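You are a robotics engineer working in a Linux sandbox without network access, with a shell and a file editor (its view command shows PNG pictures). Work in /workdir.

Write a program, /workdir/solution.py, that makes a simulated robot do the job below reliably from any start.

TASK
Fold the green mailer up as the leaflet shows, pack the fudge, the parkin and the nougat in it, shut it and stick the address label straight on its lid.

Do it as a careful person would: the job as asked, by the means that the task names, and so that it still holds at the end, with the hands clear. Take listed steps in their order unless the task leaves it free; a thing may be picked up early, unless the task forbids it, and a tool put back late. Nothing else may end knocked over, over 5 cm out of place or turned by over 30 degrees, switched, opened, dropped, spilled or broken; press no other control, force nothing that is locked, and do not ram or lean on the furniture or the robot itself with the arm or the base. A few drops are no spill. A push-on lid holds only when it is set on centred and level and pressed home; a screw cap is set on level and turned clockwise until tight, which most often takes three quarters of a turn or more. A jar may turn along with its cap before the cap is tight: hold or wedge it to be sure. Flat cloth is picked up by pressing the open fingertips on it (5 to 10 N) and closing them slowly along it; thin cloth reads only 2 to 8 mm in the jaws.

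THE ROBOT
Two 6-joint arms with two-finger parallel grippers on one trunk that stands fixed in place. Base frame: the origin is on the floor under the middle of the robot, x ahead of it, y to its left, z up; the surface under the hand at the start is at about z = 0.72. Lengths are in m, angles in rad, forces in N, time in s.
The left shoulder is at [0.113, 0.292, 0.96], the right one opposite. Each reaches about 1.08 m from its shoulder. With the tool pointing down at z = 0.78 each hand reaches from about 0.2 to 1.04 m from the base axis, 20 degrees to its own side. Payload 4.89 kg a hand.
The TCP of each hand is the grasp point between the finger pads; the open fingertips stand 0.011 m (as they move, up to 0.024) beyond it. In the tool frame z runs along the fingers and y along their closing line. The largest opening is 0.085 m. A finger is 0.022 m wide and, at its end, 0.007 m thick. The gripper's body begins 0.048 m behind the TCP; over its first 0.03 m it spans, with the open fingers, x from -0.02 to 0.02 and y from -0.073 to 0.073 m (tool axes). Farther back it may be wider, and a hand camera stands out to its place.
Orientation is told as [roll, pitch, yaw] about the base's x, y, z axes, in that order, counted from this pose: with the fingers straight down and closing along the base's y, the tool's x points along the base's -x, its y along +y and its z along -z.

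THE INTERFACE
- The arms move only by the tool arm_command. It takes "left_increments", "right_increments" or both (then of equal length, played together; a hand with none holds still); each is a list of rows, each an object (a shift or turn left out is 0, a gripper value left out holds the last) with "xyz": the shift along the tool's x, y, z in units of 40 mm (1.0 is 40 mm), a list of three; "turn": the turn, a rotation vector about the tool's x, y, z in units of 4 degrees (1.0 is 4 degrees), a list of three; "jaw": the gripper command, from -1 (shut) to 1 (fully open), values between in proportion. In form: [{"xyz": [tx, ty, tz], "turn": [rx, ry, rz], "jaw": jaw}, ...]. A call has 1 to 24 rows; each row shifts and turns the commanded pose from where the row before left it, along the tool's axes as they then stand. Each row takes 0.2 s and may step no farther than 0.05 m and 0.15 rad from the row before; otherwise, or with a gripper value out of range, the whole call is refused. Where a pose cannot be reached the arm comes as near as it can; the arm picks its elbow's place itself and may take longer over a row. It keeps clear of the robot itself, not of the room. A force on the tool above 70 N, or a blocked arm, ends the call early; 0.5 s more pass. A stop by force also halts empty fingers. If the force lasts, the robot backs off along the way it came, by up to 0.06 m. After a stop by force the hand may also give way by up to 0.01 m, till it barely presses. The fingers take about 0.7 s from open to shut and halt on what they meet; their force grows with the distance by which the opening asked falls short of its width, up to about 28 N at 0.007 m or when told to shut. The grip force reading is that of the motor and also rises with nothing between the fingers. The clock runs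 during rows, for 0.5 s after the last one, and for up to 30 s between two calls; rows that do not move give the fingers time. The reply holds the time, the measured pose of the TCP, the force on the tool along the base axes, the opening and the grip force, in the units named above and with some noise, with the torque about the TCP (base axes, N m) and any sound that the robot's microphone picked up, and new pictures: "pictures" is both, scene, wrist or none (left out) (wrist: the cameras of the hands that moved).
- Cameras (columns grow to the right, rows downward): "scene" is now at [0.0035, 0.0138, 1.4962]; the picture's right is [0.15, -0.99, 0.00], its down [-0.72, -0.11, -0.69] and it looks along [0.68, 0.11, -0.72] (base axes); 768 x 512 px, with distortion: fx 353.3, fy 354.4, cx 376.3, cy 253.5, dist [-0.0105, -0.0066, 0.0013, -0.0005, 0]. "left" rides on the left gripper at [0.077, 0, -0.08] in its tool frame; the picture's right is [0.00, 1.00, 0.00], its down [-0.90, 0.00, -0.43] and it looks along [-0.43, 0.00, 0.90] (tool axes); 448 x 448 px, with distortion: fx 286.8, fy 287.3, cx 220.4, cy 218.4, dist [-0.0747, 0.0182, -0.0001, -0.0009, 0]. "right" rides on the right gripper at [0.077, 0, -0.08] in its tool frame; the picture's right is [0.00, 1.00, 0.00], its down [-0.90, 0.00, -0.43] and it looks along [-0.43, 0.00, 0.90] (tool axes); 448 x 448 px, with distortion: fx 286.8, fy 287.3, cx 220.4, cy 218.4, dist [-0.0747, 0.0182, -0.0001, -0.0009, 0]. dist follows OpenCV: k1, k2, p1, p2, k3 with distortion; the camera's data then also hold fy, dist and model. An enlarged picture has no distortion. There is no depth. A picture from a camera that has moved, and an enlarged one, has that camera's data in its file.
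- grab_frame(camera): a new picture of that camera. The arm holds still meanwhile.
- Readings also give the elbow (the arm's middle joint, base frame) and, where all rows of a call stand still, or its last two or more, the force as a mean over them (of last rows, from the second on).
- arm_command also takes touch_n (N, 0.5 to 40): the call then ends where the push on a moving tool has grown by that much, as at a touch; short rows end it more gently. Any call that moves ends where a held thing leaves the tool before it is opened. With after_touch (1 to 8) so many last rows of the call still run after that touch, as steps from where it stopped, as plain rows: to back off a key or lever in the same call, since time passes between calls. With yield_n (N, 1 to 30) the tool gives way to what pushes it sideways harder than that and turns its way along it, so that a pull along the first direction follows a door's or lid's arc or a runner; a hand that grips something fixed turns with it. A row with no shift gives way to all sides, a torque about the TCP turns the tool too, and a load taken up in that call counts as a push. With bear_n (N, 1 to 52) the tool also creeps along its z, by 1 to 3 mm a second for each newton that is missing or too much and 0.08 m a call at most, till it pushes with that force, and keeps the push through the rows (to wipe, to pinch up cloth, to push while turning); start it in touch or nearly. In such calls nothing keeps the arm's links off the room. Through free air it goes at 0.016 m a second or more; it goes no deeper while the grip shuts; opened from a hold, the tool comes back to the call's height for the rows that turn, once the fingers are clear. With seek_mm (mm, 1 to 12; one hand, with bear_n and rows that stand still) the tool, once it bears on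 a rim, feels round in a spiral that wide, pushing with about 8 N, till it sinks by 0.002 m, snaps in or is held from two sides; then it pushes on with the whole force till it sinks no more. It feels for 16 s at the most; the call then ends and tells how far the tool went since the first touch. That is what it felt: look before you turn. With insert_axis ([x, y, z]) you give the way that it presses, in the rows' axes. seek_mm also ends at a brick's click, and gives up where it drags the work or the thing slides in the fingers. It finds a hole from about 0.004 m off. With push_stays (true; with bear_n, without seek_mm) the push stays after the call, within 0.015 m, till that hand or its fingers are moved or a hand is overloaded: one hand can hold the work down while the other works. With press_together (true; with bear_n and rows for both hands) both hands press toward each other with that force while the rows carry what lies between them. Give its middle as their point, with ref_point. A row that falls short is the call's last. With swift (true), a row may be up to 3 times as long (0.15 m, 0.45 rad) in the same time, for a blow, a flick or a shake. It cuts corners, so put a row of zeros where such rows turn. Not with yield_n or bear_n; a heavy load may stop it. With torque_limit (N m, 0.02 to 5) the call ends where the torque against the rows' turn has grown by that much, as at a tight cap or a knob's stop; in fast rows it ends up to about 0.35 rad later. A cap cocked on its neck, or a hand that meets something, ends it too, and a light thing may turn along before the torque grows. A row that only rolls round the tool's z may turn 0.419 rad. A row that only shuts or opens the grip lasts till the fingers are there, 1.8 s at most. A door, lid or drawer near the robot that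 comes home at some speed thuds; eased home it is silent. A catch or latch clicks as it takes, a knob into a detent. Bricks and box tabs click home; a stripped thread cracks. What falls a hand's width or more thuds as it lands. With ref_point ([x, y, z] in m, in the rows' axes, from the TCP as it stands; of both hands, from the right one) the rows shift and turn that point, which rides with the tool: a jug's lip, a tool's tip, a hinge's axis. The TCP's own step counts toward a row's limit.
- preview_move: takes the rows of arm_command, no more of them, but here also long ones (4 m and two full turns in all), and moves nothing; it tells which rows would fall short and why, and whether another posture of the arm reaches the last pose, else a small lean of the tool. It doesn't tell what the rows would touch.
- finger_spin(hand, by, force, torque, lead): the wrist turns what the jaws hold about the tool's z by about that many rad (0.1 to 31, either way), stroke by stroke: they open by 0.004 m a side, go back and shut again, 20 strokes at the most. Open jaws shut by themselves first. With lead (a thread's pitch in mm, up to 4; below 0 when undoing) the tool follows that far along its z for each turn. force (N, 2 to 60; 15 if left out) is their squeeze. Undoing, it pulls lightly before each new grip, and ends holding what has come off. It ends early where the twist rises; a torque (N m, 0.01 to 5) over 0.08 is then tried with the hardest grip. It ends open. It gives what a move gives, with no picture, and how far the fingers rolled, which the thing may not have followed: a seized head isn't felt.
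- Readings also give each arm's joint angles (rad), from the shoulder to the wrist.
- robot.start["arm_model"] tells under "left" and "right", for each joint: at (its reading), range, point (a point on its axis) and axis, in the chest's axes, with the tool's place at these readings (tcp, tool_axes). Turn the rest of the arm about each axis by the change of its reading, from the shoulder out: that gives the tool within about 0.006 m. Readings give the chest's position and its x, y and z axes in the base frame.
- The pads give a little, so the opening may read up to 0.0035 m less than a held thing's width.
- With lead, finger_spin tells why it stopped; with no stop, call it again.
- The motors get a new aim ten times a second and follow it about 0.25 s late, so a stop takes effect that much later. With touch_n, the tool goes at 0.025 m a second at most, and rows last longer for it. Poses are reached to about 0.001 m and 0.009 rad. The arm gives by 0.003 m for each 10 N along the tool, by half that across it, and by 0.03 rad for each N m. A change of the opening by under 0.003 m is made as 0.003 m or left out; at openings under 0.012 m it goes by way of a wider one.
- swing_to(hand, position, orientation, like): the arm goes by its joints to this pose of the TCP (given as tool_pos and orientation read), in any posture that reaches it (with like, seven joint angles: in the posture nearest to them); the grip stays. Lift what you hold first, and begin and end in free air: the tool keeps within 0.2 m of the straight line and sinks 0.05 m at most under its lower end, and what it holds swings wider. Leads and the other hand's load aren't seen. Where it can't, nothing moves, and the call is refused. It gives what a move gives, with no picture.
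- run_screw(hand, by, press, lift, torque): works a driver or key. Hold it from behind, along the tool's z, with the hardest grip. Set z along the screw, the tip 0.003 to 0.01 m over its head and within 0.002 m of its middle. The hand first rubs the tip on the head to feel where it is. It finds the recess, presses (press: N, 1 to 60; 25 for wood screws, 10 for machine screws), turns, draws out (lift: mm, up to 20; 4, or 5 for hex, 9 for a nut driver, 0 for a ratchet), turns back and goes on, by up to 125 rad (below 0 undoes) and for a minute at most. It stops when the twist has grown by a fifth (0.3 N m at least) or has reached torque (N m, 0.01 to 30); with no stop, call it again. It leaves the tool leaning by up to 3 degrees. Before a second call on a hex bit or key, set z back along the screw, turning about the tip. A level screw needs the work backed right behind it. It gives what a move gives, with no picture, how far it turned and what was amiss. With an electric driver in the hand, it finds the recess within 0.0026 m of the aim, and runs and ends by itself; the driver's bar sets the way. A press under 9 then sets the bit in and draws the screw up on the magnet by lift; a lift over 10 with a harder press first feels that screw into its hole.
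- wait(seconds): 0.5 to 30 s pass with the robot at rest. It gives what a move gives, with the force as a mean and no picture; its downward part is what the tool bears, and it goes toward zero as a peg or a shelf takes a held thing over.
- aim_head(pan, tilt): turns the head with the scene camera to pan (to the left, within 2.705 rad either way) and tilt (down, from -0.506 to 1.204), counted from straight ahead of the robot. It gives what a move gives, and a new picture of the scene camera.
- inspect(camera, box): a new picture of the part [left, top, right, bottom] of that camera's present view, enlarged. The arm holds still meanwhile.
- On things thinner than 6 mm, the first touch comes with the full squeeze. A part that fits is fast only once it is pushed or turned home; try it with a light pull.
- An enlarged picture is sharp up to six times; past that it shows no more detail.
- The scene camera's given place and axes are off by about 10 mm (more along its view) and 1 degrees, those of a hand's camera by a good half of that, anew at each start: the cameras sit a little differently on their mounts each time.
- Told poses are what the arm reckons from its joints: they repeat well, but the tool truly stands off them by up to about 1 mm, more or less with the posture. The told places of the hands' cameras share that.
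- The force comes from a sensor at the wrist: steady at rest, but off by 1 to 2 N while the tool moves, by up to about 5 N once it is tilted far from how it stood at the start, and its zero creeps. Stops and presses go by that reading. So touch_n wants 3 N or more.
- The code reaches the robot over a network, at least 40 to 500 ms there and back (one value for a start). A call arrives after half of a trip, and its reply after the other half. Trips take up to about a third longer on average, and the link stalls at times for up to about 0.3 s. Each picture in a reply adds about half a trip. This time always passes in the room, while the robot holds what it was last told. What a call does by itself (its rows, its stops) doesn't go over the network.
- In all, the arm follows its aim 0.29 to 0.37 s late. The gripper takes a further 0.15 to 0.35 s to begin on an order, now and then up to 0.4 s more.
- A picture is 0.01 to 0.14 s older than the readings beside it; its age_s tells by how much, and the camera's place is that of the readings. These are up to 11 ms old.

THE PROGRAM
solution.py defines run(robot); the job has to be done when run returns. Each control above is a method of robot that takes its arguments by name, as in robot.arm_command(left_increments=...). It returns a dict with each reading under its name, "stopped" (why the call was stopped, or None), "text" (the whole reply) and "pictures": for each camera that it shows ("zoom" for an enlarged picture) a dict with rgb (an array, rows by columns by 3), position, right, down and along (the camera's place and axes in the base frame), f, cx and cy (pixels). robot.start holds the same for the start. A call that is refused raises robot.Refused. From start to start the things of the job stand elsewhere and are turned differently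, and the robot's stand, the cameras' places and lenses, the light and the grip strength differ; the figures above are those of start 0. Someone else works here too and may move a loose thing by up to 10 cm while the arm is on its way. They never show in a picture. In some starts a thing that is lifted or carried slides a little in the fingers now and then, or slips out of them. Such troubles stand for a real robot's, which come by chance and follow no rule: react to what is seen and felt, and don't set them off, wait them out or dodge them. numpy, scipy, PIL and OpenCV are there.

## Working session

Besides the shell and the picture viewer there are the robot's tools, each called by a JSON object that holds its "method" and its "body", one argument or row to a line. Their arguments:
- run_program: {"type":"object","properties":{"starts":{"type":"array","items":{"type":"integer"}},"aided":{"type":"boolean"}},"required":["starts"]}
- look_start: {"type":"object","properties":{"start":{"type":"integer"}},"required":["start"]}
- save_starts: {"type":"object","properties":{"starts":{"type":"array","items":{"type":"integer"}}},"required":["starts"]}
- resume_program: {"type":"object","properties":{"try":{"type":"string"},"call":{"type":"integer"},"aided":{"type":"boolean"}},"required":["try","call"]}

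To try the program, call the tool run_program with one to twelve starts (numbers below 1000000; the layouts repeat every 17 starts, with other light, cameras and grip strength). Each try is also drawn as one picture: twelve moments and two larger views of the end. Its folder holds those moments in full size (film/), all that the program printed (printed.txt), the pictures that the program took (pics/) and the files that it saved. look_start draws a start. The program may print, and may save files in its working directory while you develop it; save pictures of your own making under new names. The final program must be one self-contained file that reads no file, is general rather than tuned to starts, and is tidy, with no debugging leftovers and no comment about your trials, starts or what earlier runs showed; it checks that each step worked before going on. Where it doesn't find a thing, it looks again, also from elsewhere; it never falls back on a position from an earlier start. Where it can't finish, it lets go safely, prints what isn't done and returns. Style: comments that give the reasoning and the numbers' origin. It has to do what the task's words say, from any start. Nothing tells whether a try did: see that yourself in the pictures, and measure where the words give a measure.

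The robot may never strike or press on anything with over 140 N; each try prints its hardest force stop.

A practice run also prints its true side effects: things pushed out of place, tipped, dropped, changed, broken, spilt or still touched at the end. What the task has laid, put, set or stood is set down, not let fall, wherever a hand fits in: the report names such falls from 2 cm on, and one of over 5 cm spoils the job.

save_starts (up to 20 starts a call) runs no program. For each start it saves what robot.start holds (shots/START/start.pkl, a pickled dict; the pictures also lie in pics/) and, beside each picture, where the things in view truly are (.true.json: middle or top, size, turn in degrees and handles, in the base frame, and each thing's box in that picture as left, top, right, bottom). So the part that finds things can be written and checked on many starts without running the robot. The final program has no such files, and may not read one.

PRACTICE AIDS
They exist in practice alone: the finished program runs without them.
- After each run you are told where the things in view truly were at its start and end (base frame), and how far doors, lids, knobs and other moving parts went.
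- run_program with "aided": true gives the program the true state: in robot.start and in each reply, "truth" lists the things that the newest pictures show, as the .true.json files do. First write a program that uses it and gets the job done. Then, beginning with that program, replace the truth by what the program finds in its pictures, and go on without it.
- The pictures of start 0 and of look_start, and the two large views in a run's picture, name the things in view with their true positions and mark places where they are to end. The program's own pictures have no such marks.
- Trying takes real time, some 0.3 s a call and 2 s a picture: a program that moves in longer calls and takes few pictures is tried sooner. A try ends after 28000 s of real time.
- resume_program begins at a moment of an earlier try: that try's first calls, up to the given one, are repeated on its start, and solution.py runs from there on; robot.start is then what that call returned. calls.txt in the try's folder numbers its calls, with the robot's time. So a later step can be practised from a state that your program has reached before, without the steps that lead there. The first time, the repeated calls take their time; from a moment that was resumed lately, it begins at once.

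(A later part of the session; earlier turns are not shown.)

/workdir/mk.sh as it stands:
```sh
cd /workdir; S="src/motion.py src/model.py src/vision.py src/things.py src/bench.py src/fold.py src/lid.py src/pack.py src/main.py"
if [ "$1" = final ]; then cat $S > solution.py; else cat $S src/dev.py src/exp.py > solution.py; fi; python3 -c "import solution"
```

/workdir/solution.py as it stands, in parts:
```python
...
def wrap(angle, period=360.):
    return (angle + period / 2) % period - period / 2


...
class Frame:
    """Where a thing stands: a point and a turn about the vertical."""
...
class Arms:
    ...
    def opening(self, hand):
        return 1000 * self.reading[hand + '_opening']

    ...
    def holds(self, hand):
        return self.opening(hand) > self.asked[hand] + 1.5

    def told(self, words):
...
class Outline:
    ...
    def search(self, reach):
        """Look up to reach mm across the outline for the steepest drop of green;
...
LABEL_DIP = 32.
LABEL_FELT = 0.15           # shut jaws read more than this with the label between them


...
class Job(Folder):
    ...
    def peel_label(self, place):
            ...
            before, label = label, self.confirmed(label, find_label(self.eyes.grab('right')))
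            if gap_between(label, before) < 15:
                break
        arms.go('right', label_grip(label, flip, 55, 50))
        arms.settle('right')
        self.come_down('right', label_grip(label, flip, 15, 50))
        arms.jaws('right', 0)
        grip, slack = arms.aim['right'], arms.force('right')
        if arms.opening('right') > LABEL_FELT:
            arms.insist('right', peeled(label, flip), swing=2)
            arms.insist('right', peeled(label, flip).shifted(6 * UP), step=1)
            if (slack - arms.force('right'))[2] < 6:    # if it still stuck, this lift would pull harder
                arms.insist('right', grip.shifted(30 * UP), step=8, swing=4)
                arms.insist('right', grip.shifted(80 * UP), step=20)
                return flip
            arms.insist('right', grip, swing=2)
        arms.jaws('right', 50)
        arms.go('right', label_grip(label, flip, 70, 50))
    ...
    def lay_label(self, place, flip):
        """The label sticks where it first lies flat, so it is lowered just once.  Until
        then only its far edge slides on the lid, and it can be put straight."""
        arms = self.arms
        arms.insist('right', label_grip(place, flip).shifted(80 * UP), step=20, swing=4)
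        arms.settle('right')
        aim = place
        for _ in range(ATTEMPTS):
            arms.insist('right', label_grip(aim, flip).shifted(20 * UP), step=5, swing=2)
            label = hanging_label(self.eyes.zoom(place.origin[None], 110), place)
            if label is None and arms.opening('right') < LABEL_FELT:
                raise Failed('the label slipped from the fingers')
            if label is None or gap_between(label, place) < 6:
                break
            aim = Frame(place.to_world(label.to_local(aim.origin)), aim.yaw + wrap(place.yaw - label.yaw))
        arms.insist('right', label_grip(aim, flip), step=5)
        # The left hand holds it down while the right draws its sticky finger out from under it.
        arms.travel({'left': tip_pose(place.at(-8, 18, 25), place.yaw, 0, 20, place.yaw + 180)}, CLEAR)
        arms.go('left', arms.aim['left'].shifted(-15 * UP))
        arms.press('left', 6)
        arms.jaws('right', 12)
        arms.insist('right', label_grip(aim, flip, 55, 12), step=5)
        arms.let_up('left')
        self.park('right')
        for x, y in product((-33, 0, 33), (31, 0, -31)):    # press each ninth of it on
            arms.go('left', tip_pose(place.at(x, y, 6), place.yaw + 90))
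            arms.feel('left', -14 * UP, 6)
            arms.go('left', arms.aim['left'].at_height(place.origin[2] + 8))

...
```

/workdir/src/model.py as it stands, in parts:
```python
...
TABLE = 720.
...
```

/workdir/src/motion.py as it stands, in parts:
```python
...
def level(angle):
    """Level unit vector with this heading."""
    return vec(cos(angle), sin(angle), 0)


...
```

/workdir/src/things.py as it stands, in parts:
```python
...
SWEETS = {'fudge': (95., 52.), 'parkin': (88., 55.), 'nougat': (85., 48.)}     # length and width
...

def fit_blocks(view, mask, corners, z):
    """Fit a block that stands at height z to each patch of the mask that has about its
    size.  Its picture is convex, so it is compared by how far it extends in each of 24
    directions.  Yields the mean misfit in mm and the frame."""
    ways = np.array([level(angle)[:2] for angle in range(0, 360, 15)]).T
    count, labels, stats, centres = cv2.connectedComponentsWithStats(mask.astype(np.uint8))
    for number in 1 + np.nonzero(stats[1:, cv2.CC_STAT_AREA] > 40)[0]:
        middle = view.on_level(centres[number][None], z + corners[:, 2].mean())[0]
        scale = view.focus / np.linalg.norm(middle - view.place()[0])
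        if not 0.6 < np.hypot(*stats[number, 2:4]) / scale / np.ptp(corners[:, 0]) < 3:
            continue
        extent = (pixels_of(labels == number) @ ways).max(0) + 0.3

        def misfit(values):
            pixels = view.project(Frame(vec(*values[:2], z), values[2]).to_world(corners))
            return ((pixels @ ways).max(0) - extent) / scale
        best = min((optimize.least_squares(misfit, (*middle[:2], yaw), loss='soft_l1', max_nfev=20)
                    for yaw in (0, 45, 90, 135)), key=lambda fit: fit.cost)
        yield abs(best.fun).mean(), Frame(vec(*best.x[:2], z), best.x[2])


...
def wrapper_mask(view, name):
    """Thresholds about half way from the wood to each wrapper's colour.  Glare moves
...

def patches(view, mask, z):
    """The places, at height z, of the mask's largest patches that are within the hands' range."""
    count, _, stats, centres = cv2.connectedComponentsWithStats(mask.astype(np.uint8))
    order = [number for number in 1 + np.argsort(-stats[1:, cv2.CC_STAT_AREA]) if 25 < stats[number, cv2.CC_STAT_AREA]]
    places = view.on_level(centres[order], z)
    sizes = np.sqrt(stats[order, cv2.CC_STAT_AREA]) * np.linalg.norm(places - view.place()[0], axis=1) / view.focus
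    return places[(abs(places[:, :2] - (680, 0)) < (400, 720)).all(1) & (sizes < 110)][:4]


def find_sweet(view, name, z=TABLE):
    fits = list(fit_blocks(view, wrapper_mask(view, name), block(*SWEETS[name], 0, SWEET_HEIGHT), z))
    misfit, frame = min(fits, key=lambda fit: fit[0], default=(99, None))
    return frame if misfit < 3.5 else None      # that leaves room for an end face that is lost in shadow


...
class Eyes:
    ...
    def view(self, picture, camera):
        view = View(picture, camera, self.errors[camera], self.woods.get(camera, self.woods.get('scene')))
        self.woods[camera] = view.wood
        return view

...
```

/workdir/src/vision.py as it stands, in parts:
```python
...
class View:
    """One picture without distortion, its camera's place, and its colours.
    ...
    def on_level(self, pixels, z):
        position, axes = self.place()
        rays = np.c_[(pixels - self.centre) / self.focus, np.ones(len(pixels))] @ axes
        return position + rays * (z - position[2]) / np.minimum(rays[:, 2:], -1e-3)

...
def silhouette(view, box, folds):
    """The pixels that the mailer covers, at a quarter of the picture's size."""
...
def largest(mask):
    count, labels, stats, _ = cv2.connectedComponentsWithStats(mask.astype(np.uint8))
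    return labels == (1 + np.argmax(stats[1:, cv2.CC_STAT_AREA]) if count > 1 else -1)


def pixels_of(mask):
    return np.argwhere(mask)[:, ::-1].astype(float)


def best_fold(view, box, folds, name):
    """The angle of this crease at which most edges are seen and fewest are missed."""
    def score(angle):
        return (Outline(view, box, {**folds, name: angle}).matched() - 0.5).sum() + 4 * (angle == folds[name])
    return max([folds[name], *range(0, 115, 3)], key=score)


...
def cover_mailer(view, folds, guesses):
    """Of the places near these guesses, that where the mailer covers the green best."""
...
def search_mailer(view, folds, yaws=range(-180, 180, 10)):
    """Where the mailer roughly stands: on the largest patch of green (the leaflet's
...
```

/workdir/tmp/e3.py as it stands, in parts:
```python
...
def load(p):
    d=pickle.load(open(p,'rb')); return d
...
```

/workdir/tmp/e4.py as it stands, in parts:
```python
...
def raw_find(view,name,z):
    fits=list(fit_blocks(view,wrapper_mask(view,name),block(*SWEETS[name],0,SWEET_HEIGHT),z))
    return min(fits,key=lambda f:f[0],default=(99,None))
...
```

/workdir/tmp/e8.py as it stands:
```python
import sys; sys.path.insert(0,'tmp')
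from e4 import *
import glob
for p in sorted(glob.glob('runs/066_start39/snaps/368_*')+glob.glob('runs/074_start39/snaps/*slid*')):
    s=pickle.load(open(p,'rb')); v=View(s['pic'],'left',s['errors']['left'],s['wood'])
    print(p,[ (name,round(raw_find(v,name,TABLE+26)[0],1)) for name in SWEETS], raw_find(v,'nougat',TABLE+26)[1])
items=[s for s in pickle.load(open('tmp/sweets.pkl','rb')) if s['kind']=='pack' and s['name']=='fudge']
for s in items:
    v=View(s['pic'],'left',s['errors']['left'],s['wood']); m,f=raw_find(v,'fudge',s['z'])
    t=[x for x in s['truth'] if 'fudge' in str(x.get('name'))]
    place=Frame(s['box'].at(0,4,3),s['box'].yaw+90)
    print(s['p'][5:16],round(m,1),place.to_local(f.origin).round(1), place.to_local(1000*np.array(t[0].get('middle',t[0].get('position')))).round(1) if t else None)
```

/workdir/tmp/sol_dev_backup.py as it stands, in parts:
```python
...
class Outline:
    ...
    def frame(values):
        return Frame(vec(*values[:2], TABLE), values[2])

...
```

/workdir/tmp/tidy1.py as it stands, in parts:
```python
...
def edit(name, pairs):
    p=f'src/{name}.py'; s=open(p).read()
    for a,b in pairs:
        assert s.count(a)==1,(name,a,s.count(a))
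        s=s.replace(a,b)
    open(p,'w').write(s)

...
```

```bash
cd /workdir; cat lf.sh; for s in 4 6 1032 1042; do echo "=== $s"; grep -n -B7 -A6 'Missed: ' runs/076_start$s/log.txt | cut -c1-230 | sed 's/np.float64//g' | grep -v '^--' | awk '{sub(/ [a-z]+=[0-9-]+( [a-z]+=[0-9-]+)+/,""); print}' | cut -c1-200 | head -60; done
```

```text
# lf.sh RUN_START [from-pattern] -> compact log without fold angles
r=${1%_*}; s=${1#*_}
awk -v p="${2:-.}" '$0~p{f=1} f' runs/${r}_start$s/log.txt | grep -v 'travel<park\|^\*\* \[[0-9]*\] \(carry\|pick\|drag\): $' | sed -E "s/ (bw|fw|liw|low|lwt|riw|row|rwt|l|tf|lbe|lfe|rbe|rfe|llw|rlw)=-?[0-9]+//g; s/\. / /g; s/np.float(64|32)//g; s/\{.*//; s/box=.*//" | cut -c1-140
=== 4
72-** [85] find_sweet: ('parkin', 'scene', ('[956.7 102.2 720. ] 68.8', 'true-found [-0.7 -0.2  8. ] 0.2 tilt 0'))
73-[88 163s] travel<slide<draw_out |l [-94.3 475.8 61.6] e=[ 0.4 -0.5 0.1] F=[-0.2 -0. 0. ] o=0.0 box=[-1. 1. 2.],0.1,0
74-[89 168s] feel<slide<draw_out STOP |l [-94.7 475.8 20.7] e=[-0. -0.5 -0. ] F=[-0.7 0.2 0.7] o=0.0 box=[-1. 1. 2.],0.1,0
75-[90 172s] slide<draw_out<pick |l [-213.1 468.6 20.6] e=[ 1.1 -0.1 3.8] F=[ 2.7 -0.7 6.4] o=0.0 box=[-1. 1. 2.],0.1,0
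76-[91 173s] insist<let_up<slide |l [-214.2 467.9 40.2] e=[ 0.2 -0.8 -0.3] F=[-0.4 0.4 -0.6] o=0.0 box=[-1. 1. 2.],0.1,0
77-** [91] slide: 
78-** [91] draw_out: 
79:!! Missed: it had to be drawn out
80-!! pick: Missed it had to be drawn out
81-[92 174s] insist<let_up<withdraw |l [-214.1 468.3 59.9] e=[ 0.1 0.4 -0.3] F=[-0.1 0.4 -0.9] o=0.0 box=[-1. 1. 2.],0.1,0
82-[93 175s] insist<let_up<withdraw |r [518.9 -79.9 319.2] e=[ 0. -0.3 0.3] F=[-0.1 0.6 0.2] o=0.0 box=[-1. 1. 2.],0.1,0
83-[94 180s] travel<park<withdraw |l [-520.1 -82.3 298.1] e=[ 1.4 -1.1 -1.9] F=[-0.1 -0.1 -0.2] o=0.0 |r [519.1 -79.4 299.1] e=[ 0.5 0.9 -0.9] F=[-0.3 0.6 0.6] o=0.0 box=[-1. 1. 2.],0.1,0
84-** [96] find_sweet: ('parkin', 'scene', ('[949.5 220.8 720. ] 67.8', 'true-found [-0.5  0.2  8. ] 0.2 tilt 0'))
85-[99 186s] travel<slide<draw_out |l [-214.2 476.7 58.4] e=[1.2 0.4 0.5] F=[-0.3 -0.1 -0.2] o=0.0 box=[-1. 1. 2.],0.1,0
86-[100 191s] feel<slide<draw_out STOP |l [-214.5 477.1 17.1] e=[ 0.9 0.8 -0. ] F=[-0.4 -0. 0.2] o=0.0 box=[-1. 1. 2.],0.1,0
87-[101 195s] slide<draw_out<pick |l [-295. 391.3 17.3] e=[2.6 2.2 4.1] F=[1.9 2.4 6.7] o=0.0 box=[-1. 1. 2.],0.1,0
88-[102 196s] insist<let_up<slide |l [-296.7 390.4 36.7] e=[ 0.9 1.4 -0.5] F=[-0.3 -0.2 -0.5] o=0.0 box=[-1. 1. 2.],0.1,0
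89-** [102] slide: 
90-** [102] draw_out: 
91:!! Missed: it had to be drawn out
92-!! pick: Missed it had to be drawn out
93-[103 197s] insist<let_up<withdraw |l [-296.6 389.5 57.1] e=[ 0.1 -0.9 0.4] F=[-0.3 -0.2 -0.5] o=0.0 box=[-1. 1. 2.],0.1,0
94-[104 198s] insist<let_up<withdraw |r [519.4 -79.3 319.2] e=[0.3 0. 0. ] F=[-0.4 0.3 -0.1] o=0.0 box=[-1. 1. 2.],0.1,0
95-[105 202s] travel<park<withdraw |l [-522. -81. 298.8] e=[-0.5 0.3 -1.2] F=[ 0.4 0.2 -0.5] o=0.0 |r [517.8 -80.4 299.9] e=[-0.8 -0.1 -0.1] F=[-0.3 1.4 0.5] o=0.0 box=[-1. 1. 2.],0.1,0
96-** [107] find_sweet: ('parkin', 'scene', ('[868.1 298.7 720. ] 67.4', 'true-found [-0.1  0.3  8. ] 0.6 tilt 0'))
97-** [109] find_sweet: ('nougat', 'scene', ('[851.3 148.  720. ] 95.4', 'true-found [-0.3  0.   8. ] 0.6 tilt 0'))
338-** [339] pick: 
339-[340 711s] carry<bring_beside<put_in |l [-264.9 8.9 29.8] e=[ 0.1 -1.1 0. ] F=[-0.8 0.1 -1.2] o=46.7 box=[-1. 1. 1.],-0.2,0
340-** [340] carry: 
341-** [341] check: ('[483.6   5.8 720. ] -90.8', 'true-found [1.4 1.2 1. ] -0.2 tilt 0')
342-[342 713s] carry<bring_beside<put_in |l [-200.1 -5.1 29.9] e=[-0.1 -1.1 0.1] F=[-0.8 -0.2 -1.1] o=46.7 box=[-1. 1. 1.],-0.2,0
343-** [342] carry: 
344-** [343] find_sweet: ('nougat', 'left', (None, None))
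345:!! Missed: it has tipped in the fingers
346-!! slid: Missed it has tipped in the fingers
347-[344 717s] feel<withdraw<pack STOP |l [-199.8 -4.1 4. ] e=[ 0.1 -0.1 -0. ] F=[-0. 0.1 -0.4] o=46.7 box=[-1. 1. 1.],-0.2,0
348-[345 718s] jaws<withdraw<pack |l [-199.8 -4.5 7.1] e=[ 0.1 -0.1 -0. ] F=[-0.3 0.1 0. ] o=62.1 box=[-1. 1. 1.],-0.2,0
349-[346 719s] insist<let_up<withdraw |l [-200.2 -5.3 27.2] e=[-0.3 -0.9 0.1] F=[ 0.1 0. -0.4] o=62.4 box=[-1. 1. 1.],-0.2,0
350-[347 720s] insist<let_up<withdraw |r [527.4 -75.8 319. ] e=[-0.2 -0.1 -0.3] F=[-0. 0.5 0.2] o=0.0 box=[-1. 1. 1.],-0.2,0
351-[348 724s] travel<park<withdraw |l [-512.1 -91.1 300.3] e=[ 0.8 -0.2 0.3] F=[0.3 0.2 0.4] o=0.0 |r [527.3 -75.5 300.8] e=[0.3 0.5 0.8] F=[0.2 0. 0.6] o=0.0 box=[-1. 1. 1.],-0.2,0
456-[453 951s] travel<park<see |l [-514.6 -79.8 298.9] e=[-0.4 0.6 -1.1] F=[ 0. 0.3 -0.2] o=0.0 box=[-1. 1. 1.],-0.3,0
457-** [454] see: (np.float32(0.92), (('[483.    6.2 720. ] -90.0', 'true-found [1.  0.8 1. ] 0.0 tilt 0'), {'f': 90, 'b': 90, 'l': 90, 'lfe': 90, 'lbe': 90, 'rfe': 90, 'rbe': 90, 'ro': 90, 'rt': 82, 
458-===== 15 the label (call 455, 952s)
459-** [457] find_label: ('scene', (None, None))
460-** [458] find_label: ('scene', ('[ 717. -502.  795.] -61.6', 'true-found [-0.  0.  0.] 0.6 tilt 0'))
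461-[459 958s] travel<peel_label<stick_label |r [580.4 176.3 188.5] e=[-0.1 0.4 -0.6] F=[-2.5 0.7 -0.2] o=85.1 box=[-1. 1. 1.],0.0,0
462-** [460] find_label: ('right', (None, None))
463:!! Missed: it is no longer there
464-!! peel_label: Missed it is no longer there
465-[461 960s] insist<let_up<withdraw |l [-513.7 -82.6 318.9] e=[0.2 0.2 0.1] F=[-0.4 -0. -0.7] o=0.0
466-[462 960s] insist<let_up<withdraw |r [580.6 176. 208.1] e=[ 0.1 -0.1 -0.4] F=[-2.2 1.3 -1.1] o=85.1
467-[463 965s] travel<park<withdraw |l [-514.1 -82.3 299.8] e=[-0.2 1.1 -0.2] F=[-0.1 0.1 0. ] o=0.0 |r [526.3 -82.2 300.9] e=[-0. 0.6 0.9] F=[ 0.2 0.6 -0.2] o=0.0
468-** [464] see: (np.float32(0.91), (('[483.    6.1 720. ] -90.0', 'true-found [1.  0.9 1. ] 0.0 tilt 0'), {'f': 90, 'b': 90, 'l': 90, 'lfe': 90, 'lbe': 90, 'rfe': 90, 'rbe': 90, 'ro': 90, 'rt': 82, 
469-** [466] find_label: ('scene', (None, None))
=== 6
224-[238 548s] pick<put_in<pack |l [-306.6 153.8 48. ] e=[ 0.5 0.2 -0.4] F=[-0.4 0.6 1.1] o=70.3 box=[-1. 0. 1.],0.0,0
225-[239 551s] come_down<pick<put_in |l [-306.6 153.8 8. ] e=[ 0.5 0.2 -0.4] F=[-0.5 -0.1 0.2] o=70.3 box=[-1. 0. 1.],0.0,0
226-[240 553s] jaws<pick<put_in |l [-306.7 154.2 3.8] e=[0.4 0. 0. ] F=[-0.4 0.2 0.2] o=50.9 box=[-1. 0. 1.],0.0,0
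227-[241 554s] pick<put_in<pack |l [-306.7 154.2 15.2] e=[ 0.4 0. -0.6] F=[-0.5 0.6 -1.5] o=50.9 box=[-1. 0. 1.],0.0,0
228-** [241] pick: 
229-   [242]> stopped in row 7 (left hand): the held thing left the tool; the commanded pose is now the measured one
230-[242 556s] carry<bring_beside<put_in STOP |l [-264.9 10.1 29. ] e=[0. 0. 0.] F=[-0.8 0.9 0. ] o=47.5 box=[-1. 0. 1.],0.0,0
231:!! Missed: it slipped from the fingers
232-!! carry: Missed it slipped from the fingers
233-[243 557s] insist<let_up<withdraw |l [-264.6 10.1 49.3] e=[ 0.3 -0. 0.3] F=[-0.4 0.1 -0.5] o=47.5 box=[-1. 0. 1.],0.0,0
234-[244 558s] insist<let_up<withdraw |r [602.3 65.5 321.8] e=[ 0. 0.4 -0.2] F=[-0.1 -0.5 -0.3] o=0.0 box=[-1. 0. 1.],0.0,0
235-[245 561s] travel<park<withdraw |l [-405.7 -187.8 300.2] e=[ 0.6 -0.5 0.2] F=[-0.1 0.8 0. ] o=0.0 |r [602.6 64.3 299.9] e=[-0.1 0.1 -0.1] F=[ 0.3 -0.2 0.4] o=0.0 box=[-1. 0. 1.],0.0,0
236-** [246] see: (np.float32(0.8), (('[483.7  80.3 720. ] -104.1', 'true-found [0.3 0.7 1. ] 0.1 tilt 0'), {'f': 90, 'b': 90, 'l': 1, 'lfe': 90, 'lbe': 90, 'rfe': 90, 'rbe': 90, 'ro': 90, 'rt': 82, '
237-** [248] find_sweet: ('fudge', 'scene', ('[580.9 335.3 720. ] -13.2', 'true-found [-0.9  0.7  8. ] -0.8 tilt 0'))
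=== 1032
277-** [288] find_sweet: ('parkin', 'scene', ('[743.4 269.7 720. ] 30.4', 'true-found [0.6 0.3 8. ] -0.4 tilt 0'))
278-[289 605s] travel<pick<put_in |l [-263.5 260.8 138.6] e=[ 2. 1. -1.4] F=[ 0.3 -0.8 -0.1] o=85.1 box=[1. 0. 1.],0.2,0
279-** [290] find_sweet: ('parkin', 'left', ('[743.8 270.1 720. ] 30.5', 'true-found [ 0.2 -0.1  8. ] -0.5 tilt 0'))
280-[291 608s] pick<put_in<pack |l [-264.8 261. 47.6] e=[ 1.3 0.4 -1. ] F=[ 0.1 -0.1 0.3] o=73.1 box=[1. 0. 1.],0.2,0
281-[292 610s] come_down<pick<put_in |l [-264.7 261.3 7.6] e=[ 1.4 0.7 -1. ] F=[ 0. -0.5 0.2] o=73.1 box=[1. 0. 1.],0.2,0
282-[293 612s] jaws<pick<put_in |l [-265. 261.7 2. ] e=[ 1.4 0.6 -1.1] F=[ 0. -0.4 0.2] o=50.4 box=[1. 0. 1.],0.2,0
283-[294 613s] jaws<pick<put_in |l [-264.7 261.2 7.5] e=[ 1.4 0.6 -1.1] F=[ 0.2 -0.3 0.2] o=73.1 box=[1. 0. 1.],0.2,0
284:!! Missed: the grip did not take
285-!! pick: Missed the grip did not take
286-[295 614s] insist<let_up<withdraw |l [-264.8 261. 27.5] e=[ 1.2 0.4 -1.1] F=[ 0.2 -0.4 0. ] o=73.1 box=[1. 0. 1.],0.2,0
287-[296 615s] insist<let_up<withdraw |r [526.2 -78.9 319.1] e=[ 0.2 0. -0.2] F=[-0.3 -1. -0.6] o=0.0 box=[1. 0. 1.],0.2,0
288-[297 619s] travel<park<withdraw |l [-516.2 -83.8 298.8] e=[-1.1 -0.5 -1.2] F=[ 0.2 0.2 -0.2] o=0.0 |r [525.3 -79.4 300.4] e=[0.4 0.3 0.4] F=[-0.3 -1.1 -0.4] o=0.0 box=[1. 0. 1.],0.2,0
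289-** [298] see: (np.float32(0.9), (('[481.5   4.5 720. ] -90.2', 'true-found [ 0.5 -0.5  1. ] 0.2 tilt 0'), {'f': 90, 'b': 90, 'l': 1, 'lfe': 90, 'lbe': 90, 'rfe': 90, 'rbe': 90, 'ro': 90, 'rt': 82,
290-** [300] find_sweet: ('parkin', 'scene', ('[794.4 322.4 720. ] 29.7', 'true-found [1.6 0.6 8. ] 0.3 tilt 0'))
=== 1042
280-** [307] find_sweet: ('fudge', 'scene', ('[580.1 349.2 720. ] 91.1', 'true-found [-1.1  0.8  8. ] 0.9 tilt 0'))
281-[308 709s] travel<pick<put_in |l [-345. 89.3 140.8] e=[-0.1 -1.5 0.8] F=[-1.2 -0.2 0.5] o=85.2 box=[-1. -2. 1.],-0.2,0
282-** [309] find_sweet: ('fudge', 'left', ('[580.6 348.9 720. ] 91.8', 'true-found [-1.6  1.1  8. ] 0.2 tilt 0'))
283-[310 711s] pick<put_in<pack |l [-346.1 90.1 49.6] e=[-0.9 -1.2 1.2] F=[-1.1 0.1 0.7] o=70.5 box=[-1. -2. 1.],-0.2,0
284-[311 714s] come_down<pick<put_in |l [-346. 90.2 9.4] e=[-0.8 -1.1 1. ] F=[-1. -0.4 0.5] o=70.5 box=[-1. -2. 1.],-0.2,0
285-[312 716s] jaws<pick<put_in |l [-346.6 90.2 4.1] e=[-0.8 -1.1 0.9] F=[-1. -0.2 0.3] o=47.2 box=[-1. -2. 1.],-0.2,0
286-[313 718s] jaws<pick<put_in |l [-346. 90.2 9.4] e=[-0.8 -1.1 1. ] F=[-0.9 -0.2 0.4] o=70.5 box=[-1. -2. 1.],-0.2,0
287:!! Missed: the grip did not take
288-!! pick: Missed the grip did not take
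289-[314 719s] insist<let_up<withdraw |l [-345.9 90.1 30.4] e=[-0.6 -1.3 1. ] F=[-1. -0.1 0.1] o=70.5 box=[-1. -2. 1.],-0.2,0
290-[315 720s] insist<let_up<withdraw |r [525.8 -75.9 320.3] e=[-0.1 -0.1 0.1] F=[0.2 0.3 0.6] o=0.0 box=[-1. -2. 1.],-0.2,0
291-[316 724s] travel<park<withdraw |l [-514.8 -92.3 299.8] e=[-0.4 -0.8 -0.2] F=[-0.1 0.5 0. ] o=0.0 |r [525.9 -76.6 299.8] e=[ 0.4 1.1 -0.2] F=[ 0.6 -0.1 1.1] o=0.0 box=[-1. -2. 1.],-0.2,0
292-** [317] see: (np.float32(0.87), (('[484.7   4.5 720. ] -90.8', 'true-found [-1.7  0.5  1. ] -0.2 tilt 0'), {'f': 90, 'b': 90, 'l': 1, 'lfe': 90, 'lbe': 90, 'rfe': 90, 'rbe': 90, 'ro': 90, 'rt': 8
293-** [319] find_sweet: ('fudge', 'scene', ('[613.5 415.7 720. ] 90.9', 'true-found [-0.5  1.3  8. ] 1.1 tilt 0'))
```

```bash
cd /workdir; ls runs/076_start4/snaps | grep slid; cat > tmp/e9.py <<'EOF'
import sys; sys.path.insert(0,'tmp')
from e4 import *
ims=[]
for p in sorted(glob.glob('runs/076_start4/snaps/*slid*')):
    s=pickle.load(open(p,'rb')); v=View(s['pic'],'left',s['errors']['left'],s['wood'])
    r={name:raw_find(v,name,TABLE+26) for name in SWEETS}; name=min(r,key=lambda n:r[n][0]); print(p,name,r[name])
    im=s['pic']['rgb'][:,:,::-1].copy(); cs,_=cv2.findContours(wrapper_mask(v,name).astype(np.uint8),1,1); cv2.drawContours(im,cs,-1,(255,0,0),1); ims.append(im)
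cv2.imwrite('tmp/a.png',np.hstack(ims[-3:]))
EOF
python3 tmp/e9.py
```

```text
301_grab-slid-put_in_left.pkl
322_grab-slid-put_in_left.pkl
343_grab-slid-put_in_left.pkl
361_grab-slid-put_in_left.pkl
runs/076_start4/snaps/301_grab-slid-put_in_left.pkl fudge (np.float64(0.5476726412567037), Frame(origin=array([484.31423519, 205.16394038, 746.        ]), yaw=np.float64(178.69201662298804)))
runs/076_start4/snaps/322_grab-slid-put_in_left.pkl parkin (np.float64(0.5899853249310122), Frame(origin=array([479.23852399, 206.25206202, 746.        ]), yaw=np.float64(-0.319582178430251)))
runs/076_start4/snaps/343_grab-slid-put_in_left.pkl nougat (np.float64(5.9446052170026915), Frame(origin=array([478.93080643, 206.04850872, 746.        ]), yaw=np.float64(0.5258621463935846)))
runs/076_start4/snaps/361_grab-slid-put_in_left.pkl nougat (np.float64(0.5530425686345158), Frame(origin=array([482.69171171, 205.77780279, 746.        ]), yaw=np.float64(-0.48780726188258206)))
```

View /workdir/tmp/a.png

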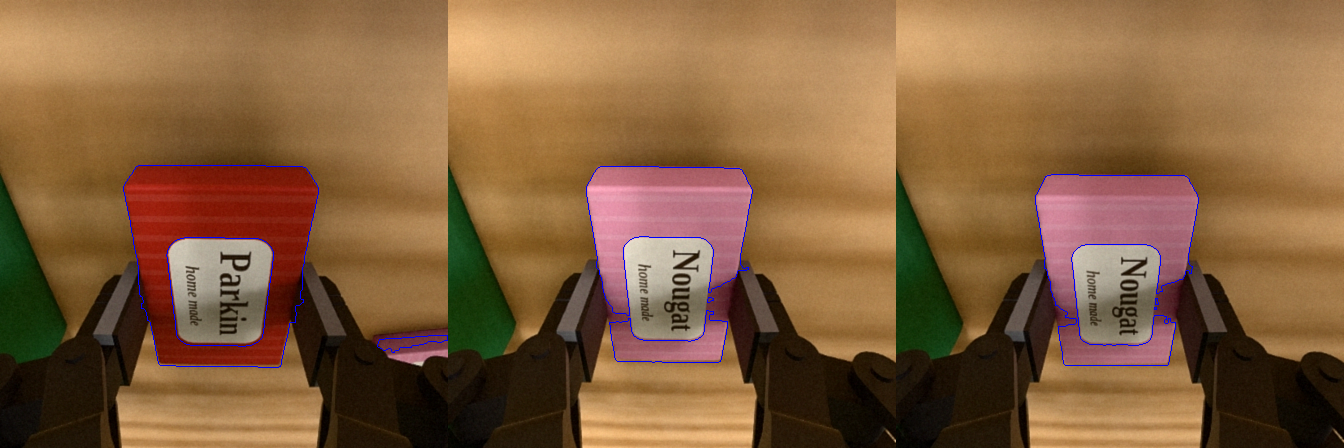

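```bash
cd /workdir; cat > tmp/e10.py <<'EOF'
import sys; sys.path.insert(0,'tmp')
from e4 import *
s=pickle.load(open('runs/076_start4/snaps/343_grab-slid-put_in_left.pkl','rb')); v=View(s['pic'],'left',s['errors']['left'],s['wood'])
for x,y in ((280,300),(285,295),(272,310),(167,316),(172,318),(160,300),(200,210),(225,290),(300,310),(145,310),(330,200),(100,200)):
    print((x,y),[round(float(a[y,x]),2) for a in(v.red,v.blue,v.light)])
# collect all the left-camera sweet pictures of run 076 and 066
items=[]
for d in sorted(glob.glob('runs/076_*')):
    log=open(d+'/log.txt').read()
    med=np.median(pickle.load(open(sorted(glob.glob(d+f'/snaps/*_left.pkl'))[0],'rb'))['pic']['rgb'][...,1])
    for m in re.finditer(r"\*\* \[(\d+)\] find_sweet: \('(\w+)', 'left', \((?:'\[ *\S+ +\S+ +(\S+?) *\]|None)",log):
        n,name,z=m.groups()
        p=glob.glob(d+f'/snaps/{int(n):03d}_*')[0]; s=pickle.load(open(p,'rb')); kind=p.split('grab-')[1].split('-')[0].split('_')[0]
        s.update(name=name,z=float(z or 746),med=med,kind={'put':'pack'}.get(kind,kind),p=p); s.pop('truth')
        f=raw_find(View(s['pic'],'left',s['errors']['left'],s['wood']),name,s['z']); s['ref']=f[1].origin if f[1] else None; s['m']=f[0]
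        items.append(s)
pickle.dump(items,open('tmp/sweets76.pkl','wb'))
for name in SWEETS:
    for kind in sorted({s['kind'] for s in items}):
        print(name,kind,np.sort([round(s['m'],1) for s in items if s['name']==name and s['kind']==kind])[-6:])
EOF
python3 tmp/e10.py
```

```text
(280, 300) [0.54, 0.57, -1.28]
(285, 295) [0.84, 0.61, -2.03]
(272, 310) [0.45, 0.57, -1.01]
(167, 316) [0.45, 0.61, -0.91]
(172, 318) [0.45, 0.58, -0.86]
(160, 300) [0.24, 0.64, -0.55]
(200, 210) [0.18, 0.59, -0.05]
(225, 290) [-0.07, 0.07, -1.02]
(300, 310) [0.36, 0.1, -1.72]
(145, 310) [0.2, 0.45, -1.19]
(330, 200) [0.04, -0.12, -0.19]
(100, 200) [-0.01, -0.08, -0.07]
fudge look [1.1]
fudge pack [1.2 1.2 1.3 1.3 1.5 2.2]
fudge pick [0.8 0.8 0.9 0.9 1.  1.1]
fudge slid [1.3 1.3 1.4 1.7 2.  2. ]
parkin look []
parkin pack [0.4 0.5 0.5 0.5 0.5 0.6]
parkin pick [0.7 0.7 0.7 0.7 0.8 0.9]
parkin slid [0.5 0.6 0.6 0.6 0.7 0.8]
nougat look []
nougat pack [1.1 1.1 1.2 1.3 1.3 1.4]
nougat pick [0.6 0.7 0.7 1.  1.1 1.1]
nougat slid [0.7 0.7 0.8 0.8 0.9 5.9]
```

```bash
cd /workdir; python3 - <<'EOF'
p='src/things.py'; s=open(p).read()
a=s[s.index('def fit_blocks'):s.index('        def misfit(values):')]
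b='''def largest_patches(mask, least):
    """The pixels of each patch of the mask that has more than so many, the largest first."""
    _, labels, stats, _ = cv2.connectedComponentsWithStats(mask.astype(np.uint8))
    areas = stats[1:, cv2.CC_STAT_AREA]
    return [pixels_of(labels == number + 1) for number in np.argsort(-areas) if areas[number] > least]


def fit_blocks(view, mask, corners, z):
    """Fit a block that stands at height z to each patch of the mask that has about its size,
    and to the two largest together, as a shadow may part them.  Its picture is convex, so it is
    compared by how far it extends in each of 24 directions.  Yields the mean misfit in mm and the frame."""
    ways = np.array([level(angle)[:2] for angle in range(0, 360, 15)]).T
    found = largest_patches(mask, 40)
    for patch in found + [np.vstack([found[0], second]) for second in found[1:2]]:
        middle = view.on_level(patch.mean(0)[None], z + corners[:, 2].mean())[0]
        scale = view.focus / np.linalg.norm(middle - view.place()[0])
        if not 0.6 < np.hypot(*np.ptp(patch, axis=0) + 1) / scale / np.ptp(corners[:, 0]) < 3:
            continue
        extent = (patch @ ways).max(0) + 0.3

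'''
s=s.replace(a,b)
a=s[s.index('def patches(view'):s.index('def find_sweet')]
b='''def patches(view, mask, z):
    """The places, at height z, of the mask's largest patches that are within the hands'
    range and no larger than the label."""
    places = []
    for patch in largest_patches(mask, 25):
        place = view.on_level(patch.mean(0)[None], z)[0]
        size = np.sqrt(len(patch)) * np.linalg.norm(place - view.place()[0]) / view.focus
        if (abs(place[:2] - (680, 0)) < (400, 720)).all() and size < 110:
            places.append(place)
    return places[:4]


'''
s=s.replace(a,b)
open(p,'w').write(s)
EOF
grep -n "largest(" src/*.py; sh mk.sh; python3 tmp/e10.py | tail -n 12; python3 tmp/e8.py 2>&1 | head -2; python3 tmp/e6.py; ls tmp/*.py | tr '\n' ' '
```

```text
src/vision.py:247:def largest(mask):
src/vision.py:285:    patch = largest(ndimage.binary_closing(view.green > 0.5, iterations=2))[::4, ::4]
fudge look [1.1]
fudge pack [1.2 1.2 1.3 1.3 1.5 2.2]
fudge pick [0.8 0.8 0.9 0.9 1.  1.1]
fudge slid [1.3 1.3 1.4 1.5 1.7 2. ]
parkin look []
parkin pack [0.4 0.5 0.5 0.5 0.5 0.6]
parkin pick [0.7 0.7 0.7 0.7 0.8 0.9]
parkin slid [0.5 0.6 0.6 0.6 0.7 0.8]
nougat look []
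nougat pack [1.1 1.1 1.2 1.3 1.3 1.4]
nougat pick [0.6 0.7 0.7 1.  1.1 1.1]
nougat slid [0.6 0.7 0.7 0.8 0.8 0.9]
runs/066_start39/snaps/368_grab-slid-pack_left.pkl [('fudge', 99), ('parkin', 99), ('nougat', np.float64(7.4))] Frame(origin=array([494.13775044, 192.02758613, 746.        ]), yaw=np.float64(1.6137789513632135))
runs/074_start39/snaps/383_grab-slid-put_in_left.pkl [('fudge', 99), ('parkin', np.float64(13.3)), ('nougat', np.float64(1.2))] Frame(origin=array([473.06314534, 199.06995345, 746.        ]), yaw=np.float64(181.35542605438914))
fudge pick 18 missed [0 0 0 0 2] worst passed [1.5 1.6 1.3 0.6 0.9]
fudge slid 12 missed [0 0 0 0 0] worst passed [2.2 2.2 1.2 1.4 1.5]
fudge pack 12 missed [1 0 1 0 0] worst passed [1.9 2.2 1.8 2.  1.3]
parkin pick 16 missed [0 0 0 1 2] worst passed [1.4 1.5 1.5 1.4 1.2]
parkin slid 12 missed [0 0 0 0 0] worst passed [0.7 0.7 0.7 0.7 0.8]
parkin pack 12 missed [0 0 0 0 0] worst passed [0.8 1.  0.8 0.7 0.7]
nougat pick 17 missed [0 0 0 0 0] worst passed [1.1 1.1 1.1 1.  0.6]
nougat slid 11 missed [0 0 0 0 0] worst passed [1.  1.1 1.1 1.  1. ]
nougat pack 11 missed [0 0 0 0 0] worst passed [1.4 1.3 1.4 1.4 1.3]
tmp/clear.py tmp/col.py tmp/col2.py tmp/dry.py tmp/e1.py tmp/e10.py tmp/e2.py tmp/e3.py tmp/e4.py tmp/e5.py tmp/e6.py tmp/e7.py tmp/e8.py tmp/e9.py tmp/exp_a.py tmp/fake.py tmp/l1.py tmp/lay.py tmp/moved.py tmp/p1.py tmp/p2.py tmp/p3.py tmp/plan.py tmp/rect.py tmp/s1.py tmp/s2.py tmp/s3.py tmp/s4.py tmp/s5.py tmp/s6.py tmp/s7.py tmp/side.py tmp/sn.py tmp/sol_dev_backup.py tmp/t1.py tmp/tidy1.py tmp/top.py tmp/v1.py tmp/v2.py tmp/v3.py tmp/v4.py tmp/v5.py tmp/v6.py tmp/vt.py 
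```

```bash
cd /workdir; cp solution.py tmp/sol_prev.py; python3 - <<'EOF'
p='src/things.py'; s=open(p).read()
a=s[s.index('def largest_patches'):s.index('def fit_blocks')]
s=s.replace(a,''); open(p,'w').write(s)
p='src/vision.py'; s=open(p).read()
old=s[s.index('def largest(mask)'):s.index('def pixels_of')]
s=s.replace(old,'')
s=s.replace('def best_fold(',a+'def best_fold(')
old=s[s.index('    patch = largest(ndimage'):]
new='''    found = largest_patches(ndimage.binary_closing(view.green > 0.5, iterations=2), 320)
    if not found:
        return None
    spot = view.on_level(found[0], TABLE).mean(0)

    def centred(yaw):
        box = Frame(spot, yaw)
        for _ in range(3):
            pixels = 4 * pixels_of(silhouette(view, box, folds))
            if len(pixels):
                box = Frame(box.origin + 0.85 * (spot - view.on_level(pixels, TABLE).mean(0)), yaw)
        return box
    return cover_mailer(view, folds, map(centred, yaws))
'''
s=s.replace(old,new); open(p,'w').write(s)
EOF
sh mk.sh; cat > tmp/e11.py <<'EOF'
import sys,glob,pickle,json,numpy as np
sys.path[:0]=['/workdir','/workdir/tmp']
import solution as S
from multiprocessing import Pool
def one(n):
    st=pickle.load(open(f'shots/{n}/start.pkl','rb')); v=S.View(st['pictures']['scene'],'scene',np.zeros(6))
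    T=json.load(open(glob.glob(f'shots/{n}/**/*scene*.true.json',recursive=True)[0])); T=T if isinstance(T,list) else T.get('things',T)
    t=[x for x in T if x['name']=='green mailer']
    b=S.search_mailer(v,{})
    if not t or b is None: return n,None,None
    c=1000*np.array(t[0].get('centre') or t[0].get('middle')); yaw=t[0].get('yaw',t[0].get('turn'))
    return n,round(np.linalg.norm((c-b.origin)[:2])),round(S.wrap(yaw-b.yaw))
R=Pool(2).map(one,list(range(17))+list(range(1000,1051)))
print([r for r in R if r[1] is None or r[1]>45 or abs(r[2])>6], len(R))
EOF
time python3 tmp/e11.py
```

```text
[] 68
real	0m7.036s
user	0m12.427s
sys	0m0.454s
```

```bash
cd /workdir; cat runs/076_*/log.txt | grep -v '^\*\*' | grep -oE '^\[[0-9]+ [0-9]+s\] [a-z_<]+|o=-?[0-9.]+' | awk '/^\[/{w=$3} /^o=/{v=substr($0,3)+0; if(v>0.05&&v<2.2){n=split(w,a,"<"); c[a[n]" "v]++}} END{for(k in c) print k,c[k]}' | sort
```

```text
stick_label 0.3 25
stick_label 0.4 52
stick_label 0.5 26
```

```bash
cd /workdir; python3 - <<'EOF'
import sys; sys.path.insert(0,'tmp')
def edit(name, pairs):
    p=f'src/{name}.py'; s=open(p).read()
    for a,b in pairs:
        assert s.count(a)==1,(name,a,s.count(a))
        s=s.replace(a,b)
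    open(p,'w').write(s)
edit('motion',[("""        return self.opening(hand) > self.asked[hand] + 1.5
""","""        \"\"\"Empty jaws follow their order to about 1 mm.  Shut, they read 0, and 0.3 or more on the label.\"\"\"
        return self.opening(hand) > (self.asked[hand] + 1.5 if self.asked[hand] else 0.15)
""")])
edit('pack',[("LABEL_FELT = 0.15           # shut jaws read more than this with the label between them\n",""),
("        if arms.opening('right') > LABEL_FELT:\n","        if arms.holds('right'):\n"),
("            if label is None and arms.opening('right') < LABEL_FELT:\n","            if label is None and not arms.holds('right'):\n"),
("draws its sticky finger out","draws its finger out"),
])
EOF
sh mk.sh final; wc solution.py; python3 - <<'EOF'
# unused names / undefined names check
import ast,re,builtins,collections
src=open('/workdir/solution.py').read(); t=ast.parse(src)
defs=[]
for n in ast.walk(t):
    if isinstance(n,(ast.FunctionDef,ast.ClassDef)): defs.append(n.name)
for n in t.body:
    if isinstance(n,ast.Assign):
        for x in ast.walk(n.targets[0]):
            if isinstance(x,ast.Name): defs.append(x.id)
    if isinstance(n,(ast.Import,ast.ImportFrom)): defs+= [a.asname or a.name for a in n.names]
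used=collections.Counter([n.id for n in ast.walk(t) if isinstance(n,ast.Name) and isinstance(n.ctx,ast.Load)]+[n.attr for n in ast.walk(t) if isinstance(n,ast.Attribute) and isinstance(n.ctx,ast.Load)])
print('unused',[d for d in defs if not used[d] and not d.startswith('__')])
stored={n.attr for n in ast.walk(t) if isinstance(n,ast.Attribute) and isinstance(n.ctx,ast.Store)}
print('attrs never read',[a for a in stored if not used[a]])
import symtable
def walk(s):
    for c in s.get_children(): yield c; yield from walk(c)
top=symtable.symtable(src,'s','exec'); g={s.get_name() for s in top.get_symbols() if s.is_assigned() or s.is_imported() or s.is_namespace()}
for s in walk(top):
    for y in s.get_symbols():
        if y.is_global() and y.get_name() not in g and not hasattr(builtins,y.get_name()): print('undefined',s.get_name(),y.get_name())
        if s.get_type()=='function' and y.is_local() and not y.is_referenced() and y.get_name() not in('_','self','.0') and not any(y.get_name() in [z.get_name() for z in c.get_symbols() if z.is_free()] for c in walk(s)): print('unused local',s.get_name(),y.get_name())
print([ (i+1,l) for i,l in enumerate(src.split('\n')) if re.search(r'\b(trial|run \d|start \d|truth|debug|TODO|open\(|pickle)\b',l)])
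EOF
```

```text
  2002  12472 101054 solution.py
unused ['run', 'LID', 'TUCK']
attrs never read []
unused local move k
unused local move a
unused local move b
unused local move first
unused local travel height
unused local search across
unused local search along
unused local misfit box
unused local misfit folds
unused local misfit errors
unused local largest_patches least
unused local largest_patches labels
unused local cover_mailer simplex
unused local ways first
unused local ways change
unused local zoom points
unused local zoom margin
unused local bend along
unused local bend yaw
unused local bend lean
unused local bend radius
unused local plan_drag along
unused local plan_drag offset
unused local draw_walls_up top
unused local make_room swept
[]
```

```bash
cd /workdir; sed -i '/^LID, TUCK = /d' src/model.py; sh mk.sh final; cp solution.py old/final_a.py; tail -n 15 solution.py
```

```text
                ('shutting the lid', self.lid),
                ('the label', self.stick_label)]


def run(robot):
    job = Job(robot)
    to_do = job.steps()
    try:
        while to_do:
            to_do[0][1]()
            to_do.pop(0)
    except Exception as trouble:    # whatever went wrong, the hands must not stay on the work
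        print(f'Stopped: {trouble}.  Not done: ' + ', '.join(name for name, _ in to_do) + '.')
        with suppress(Failed, Missed, robot.Refused):
            job.withdraw()
```

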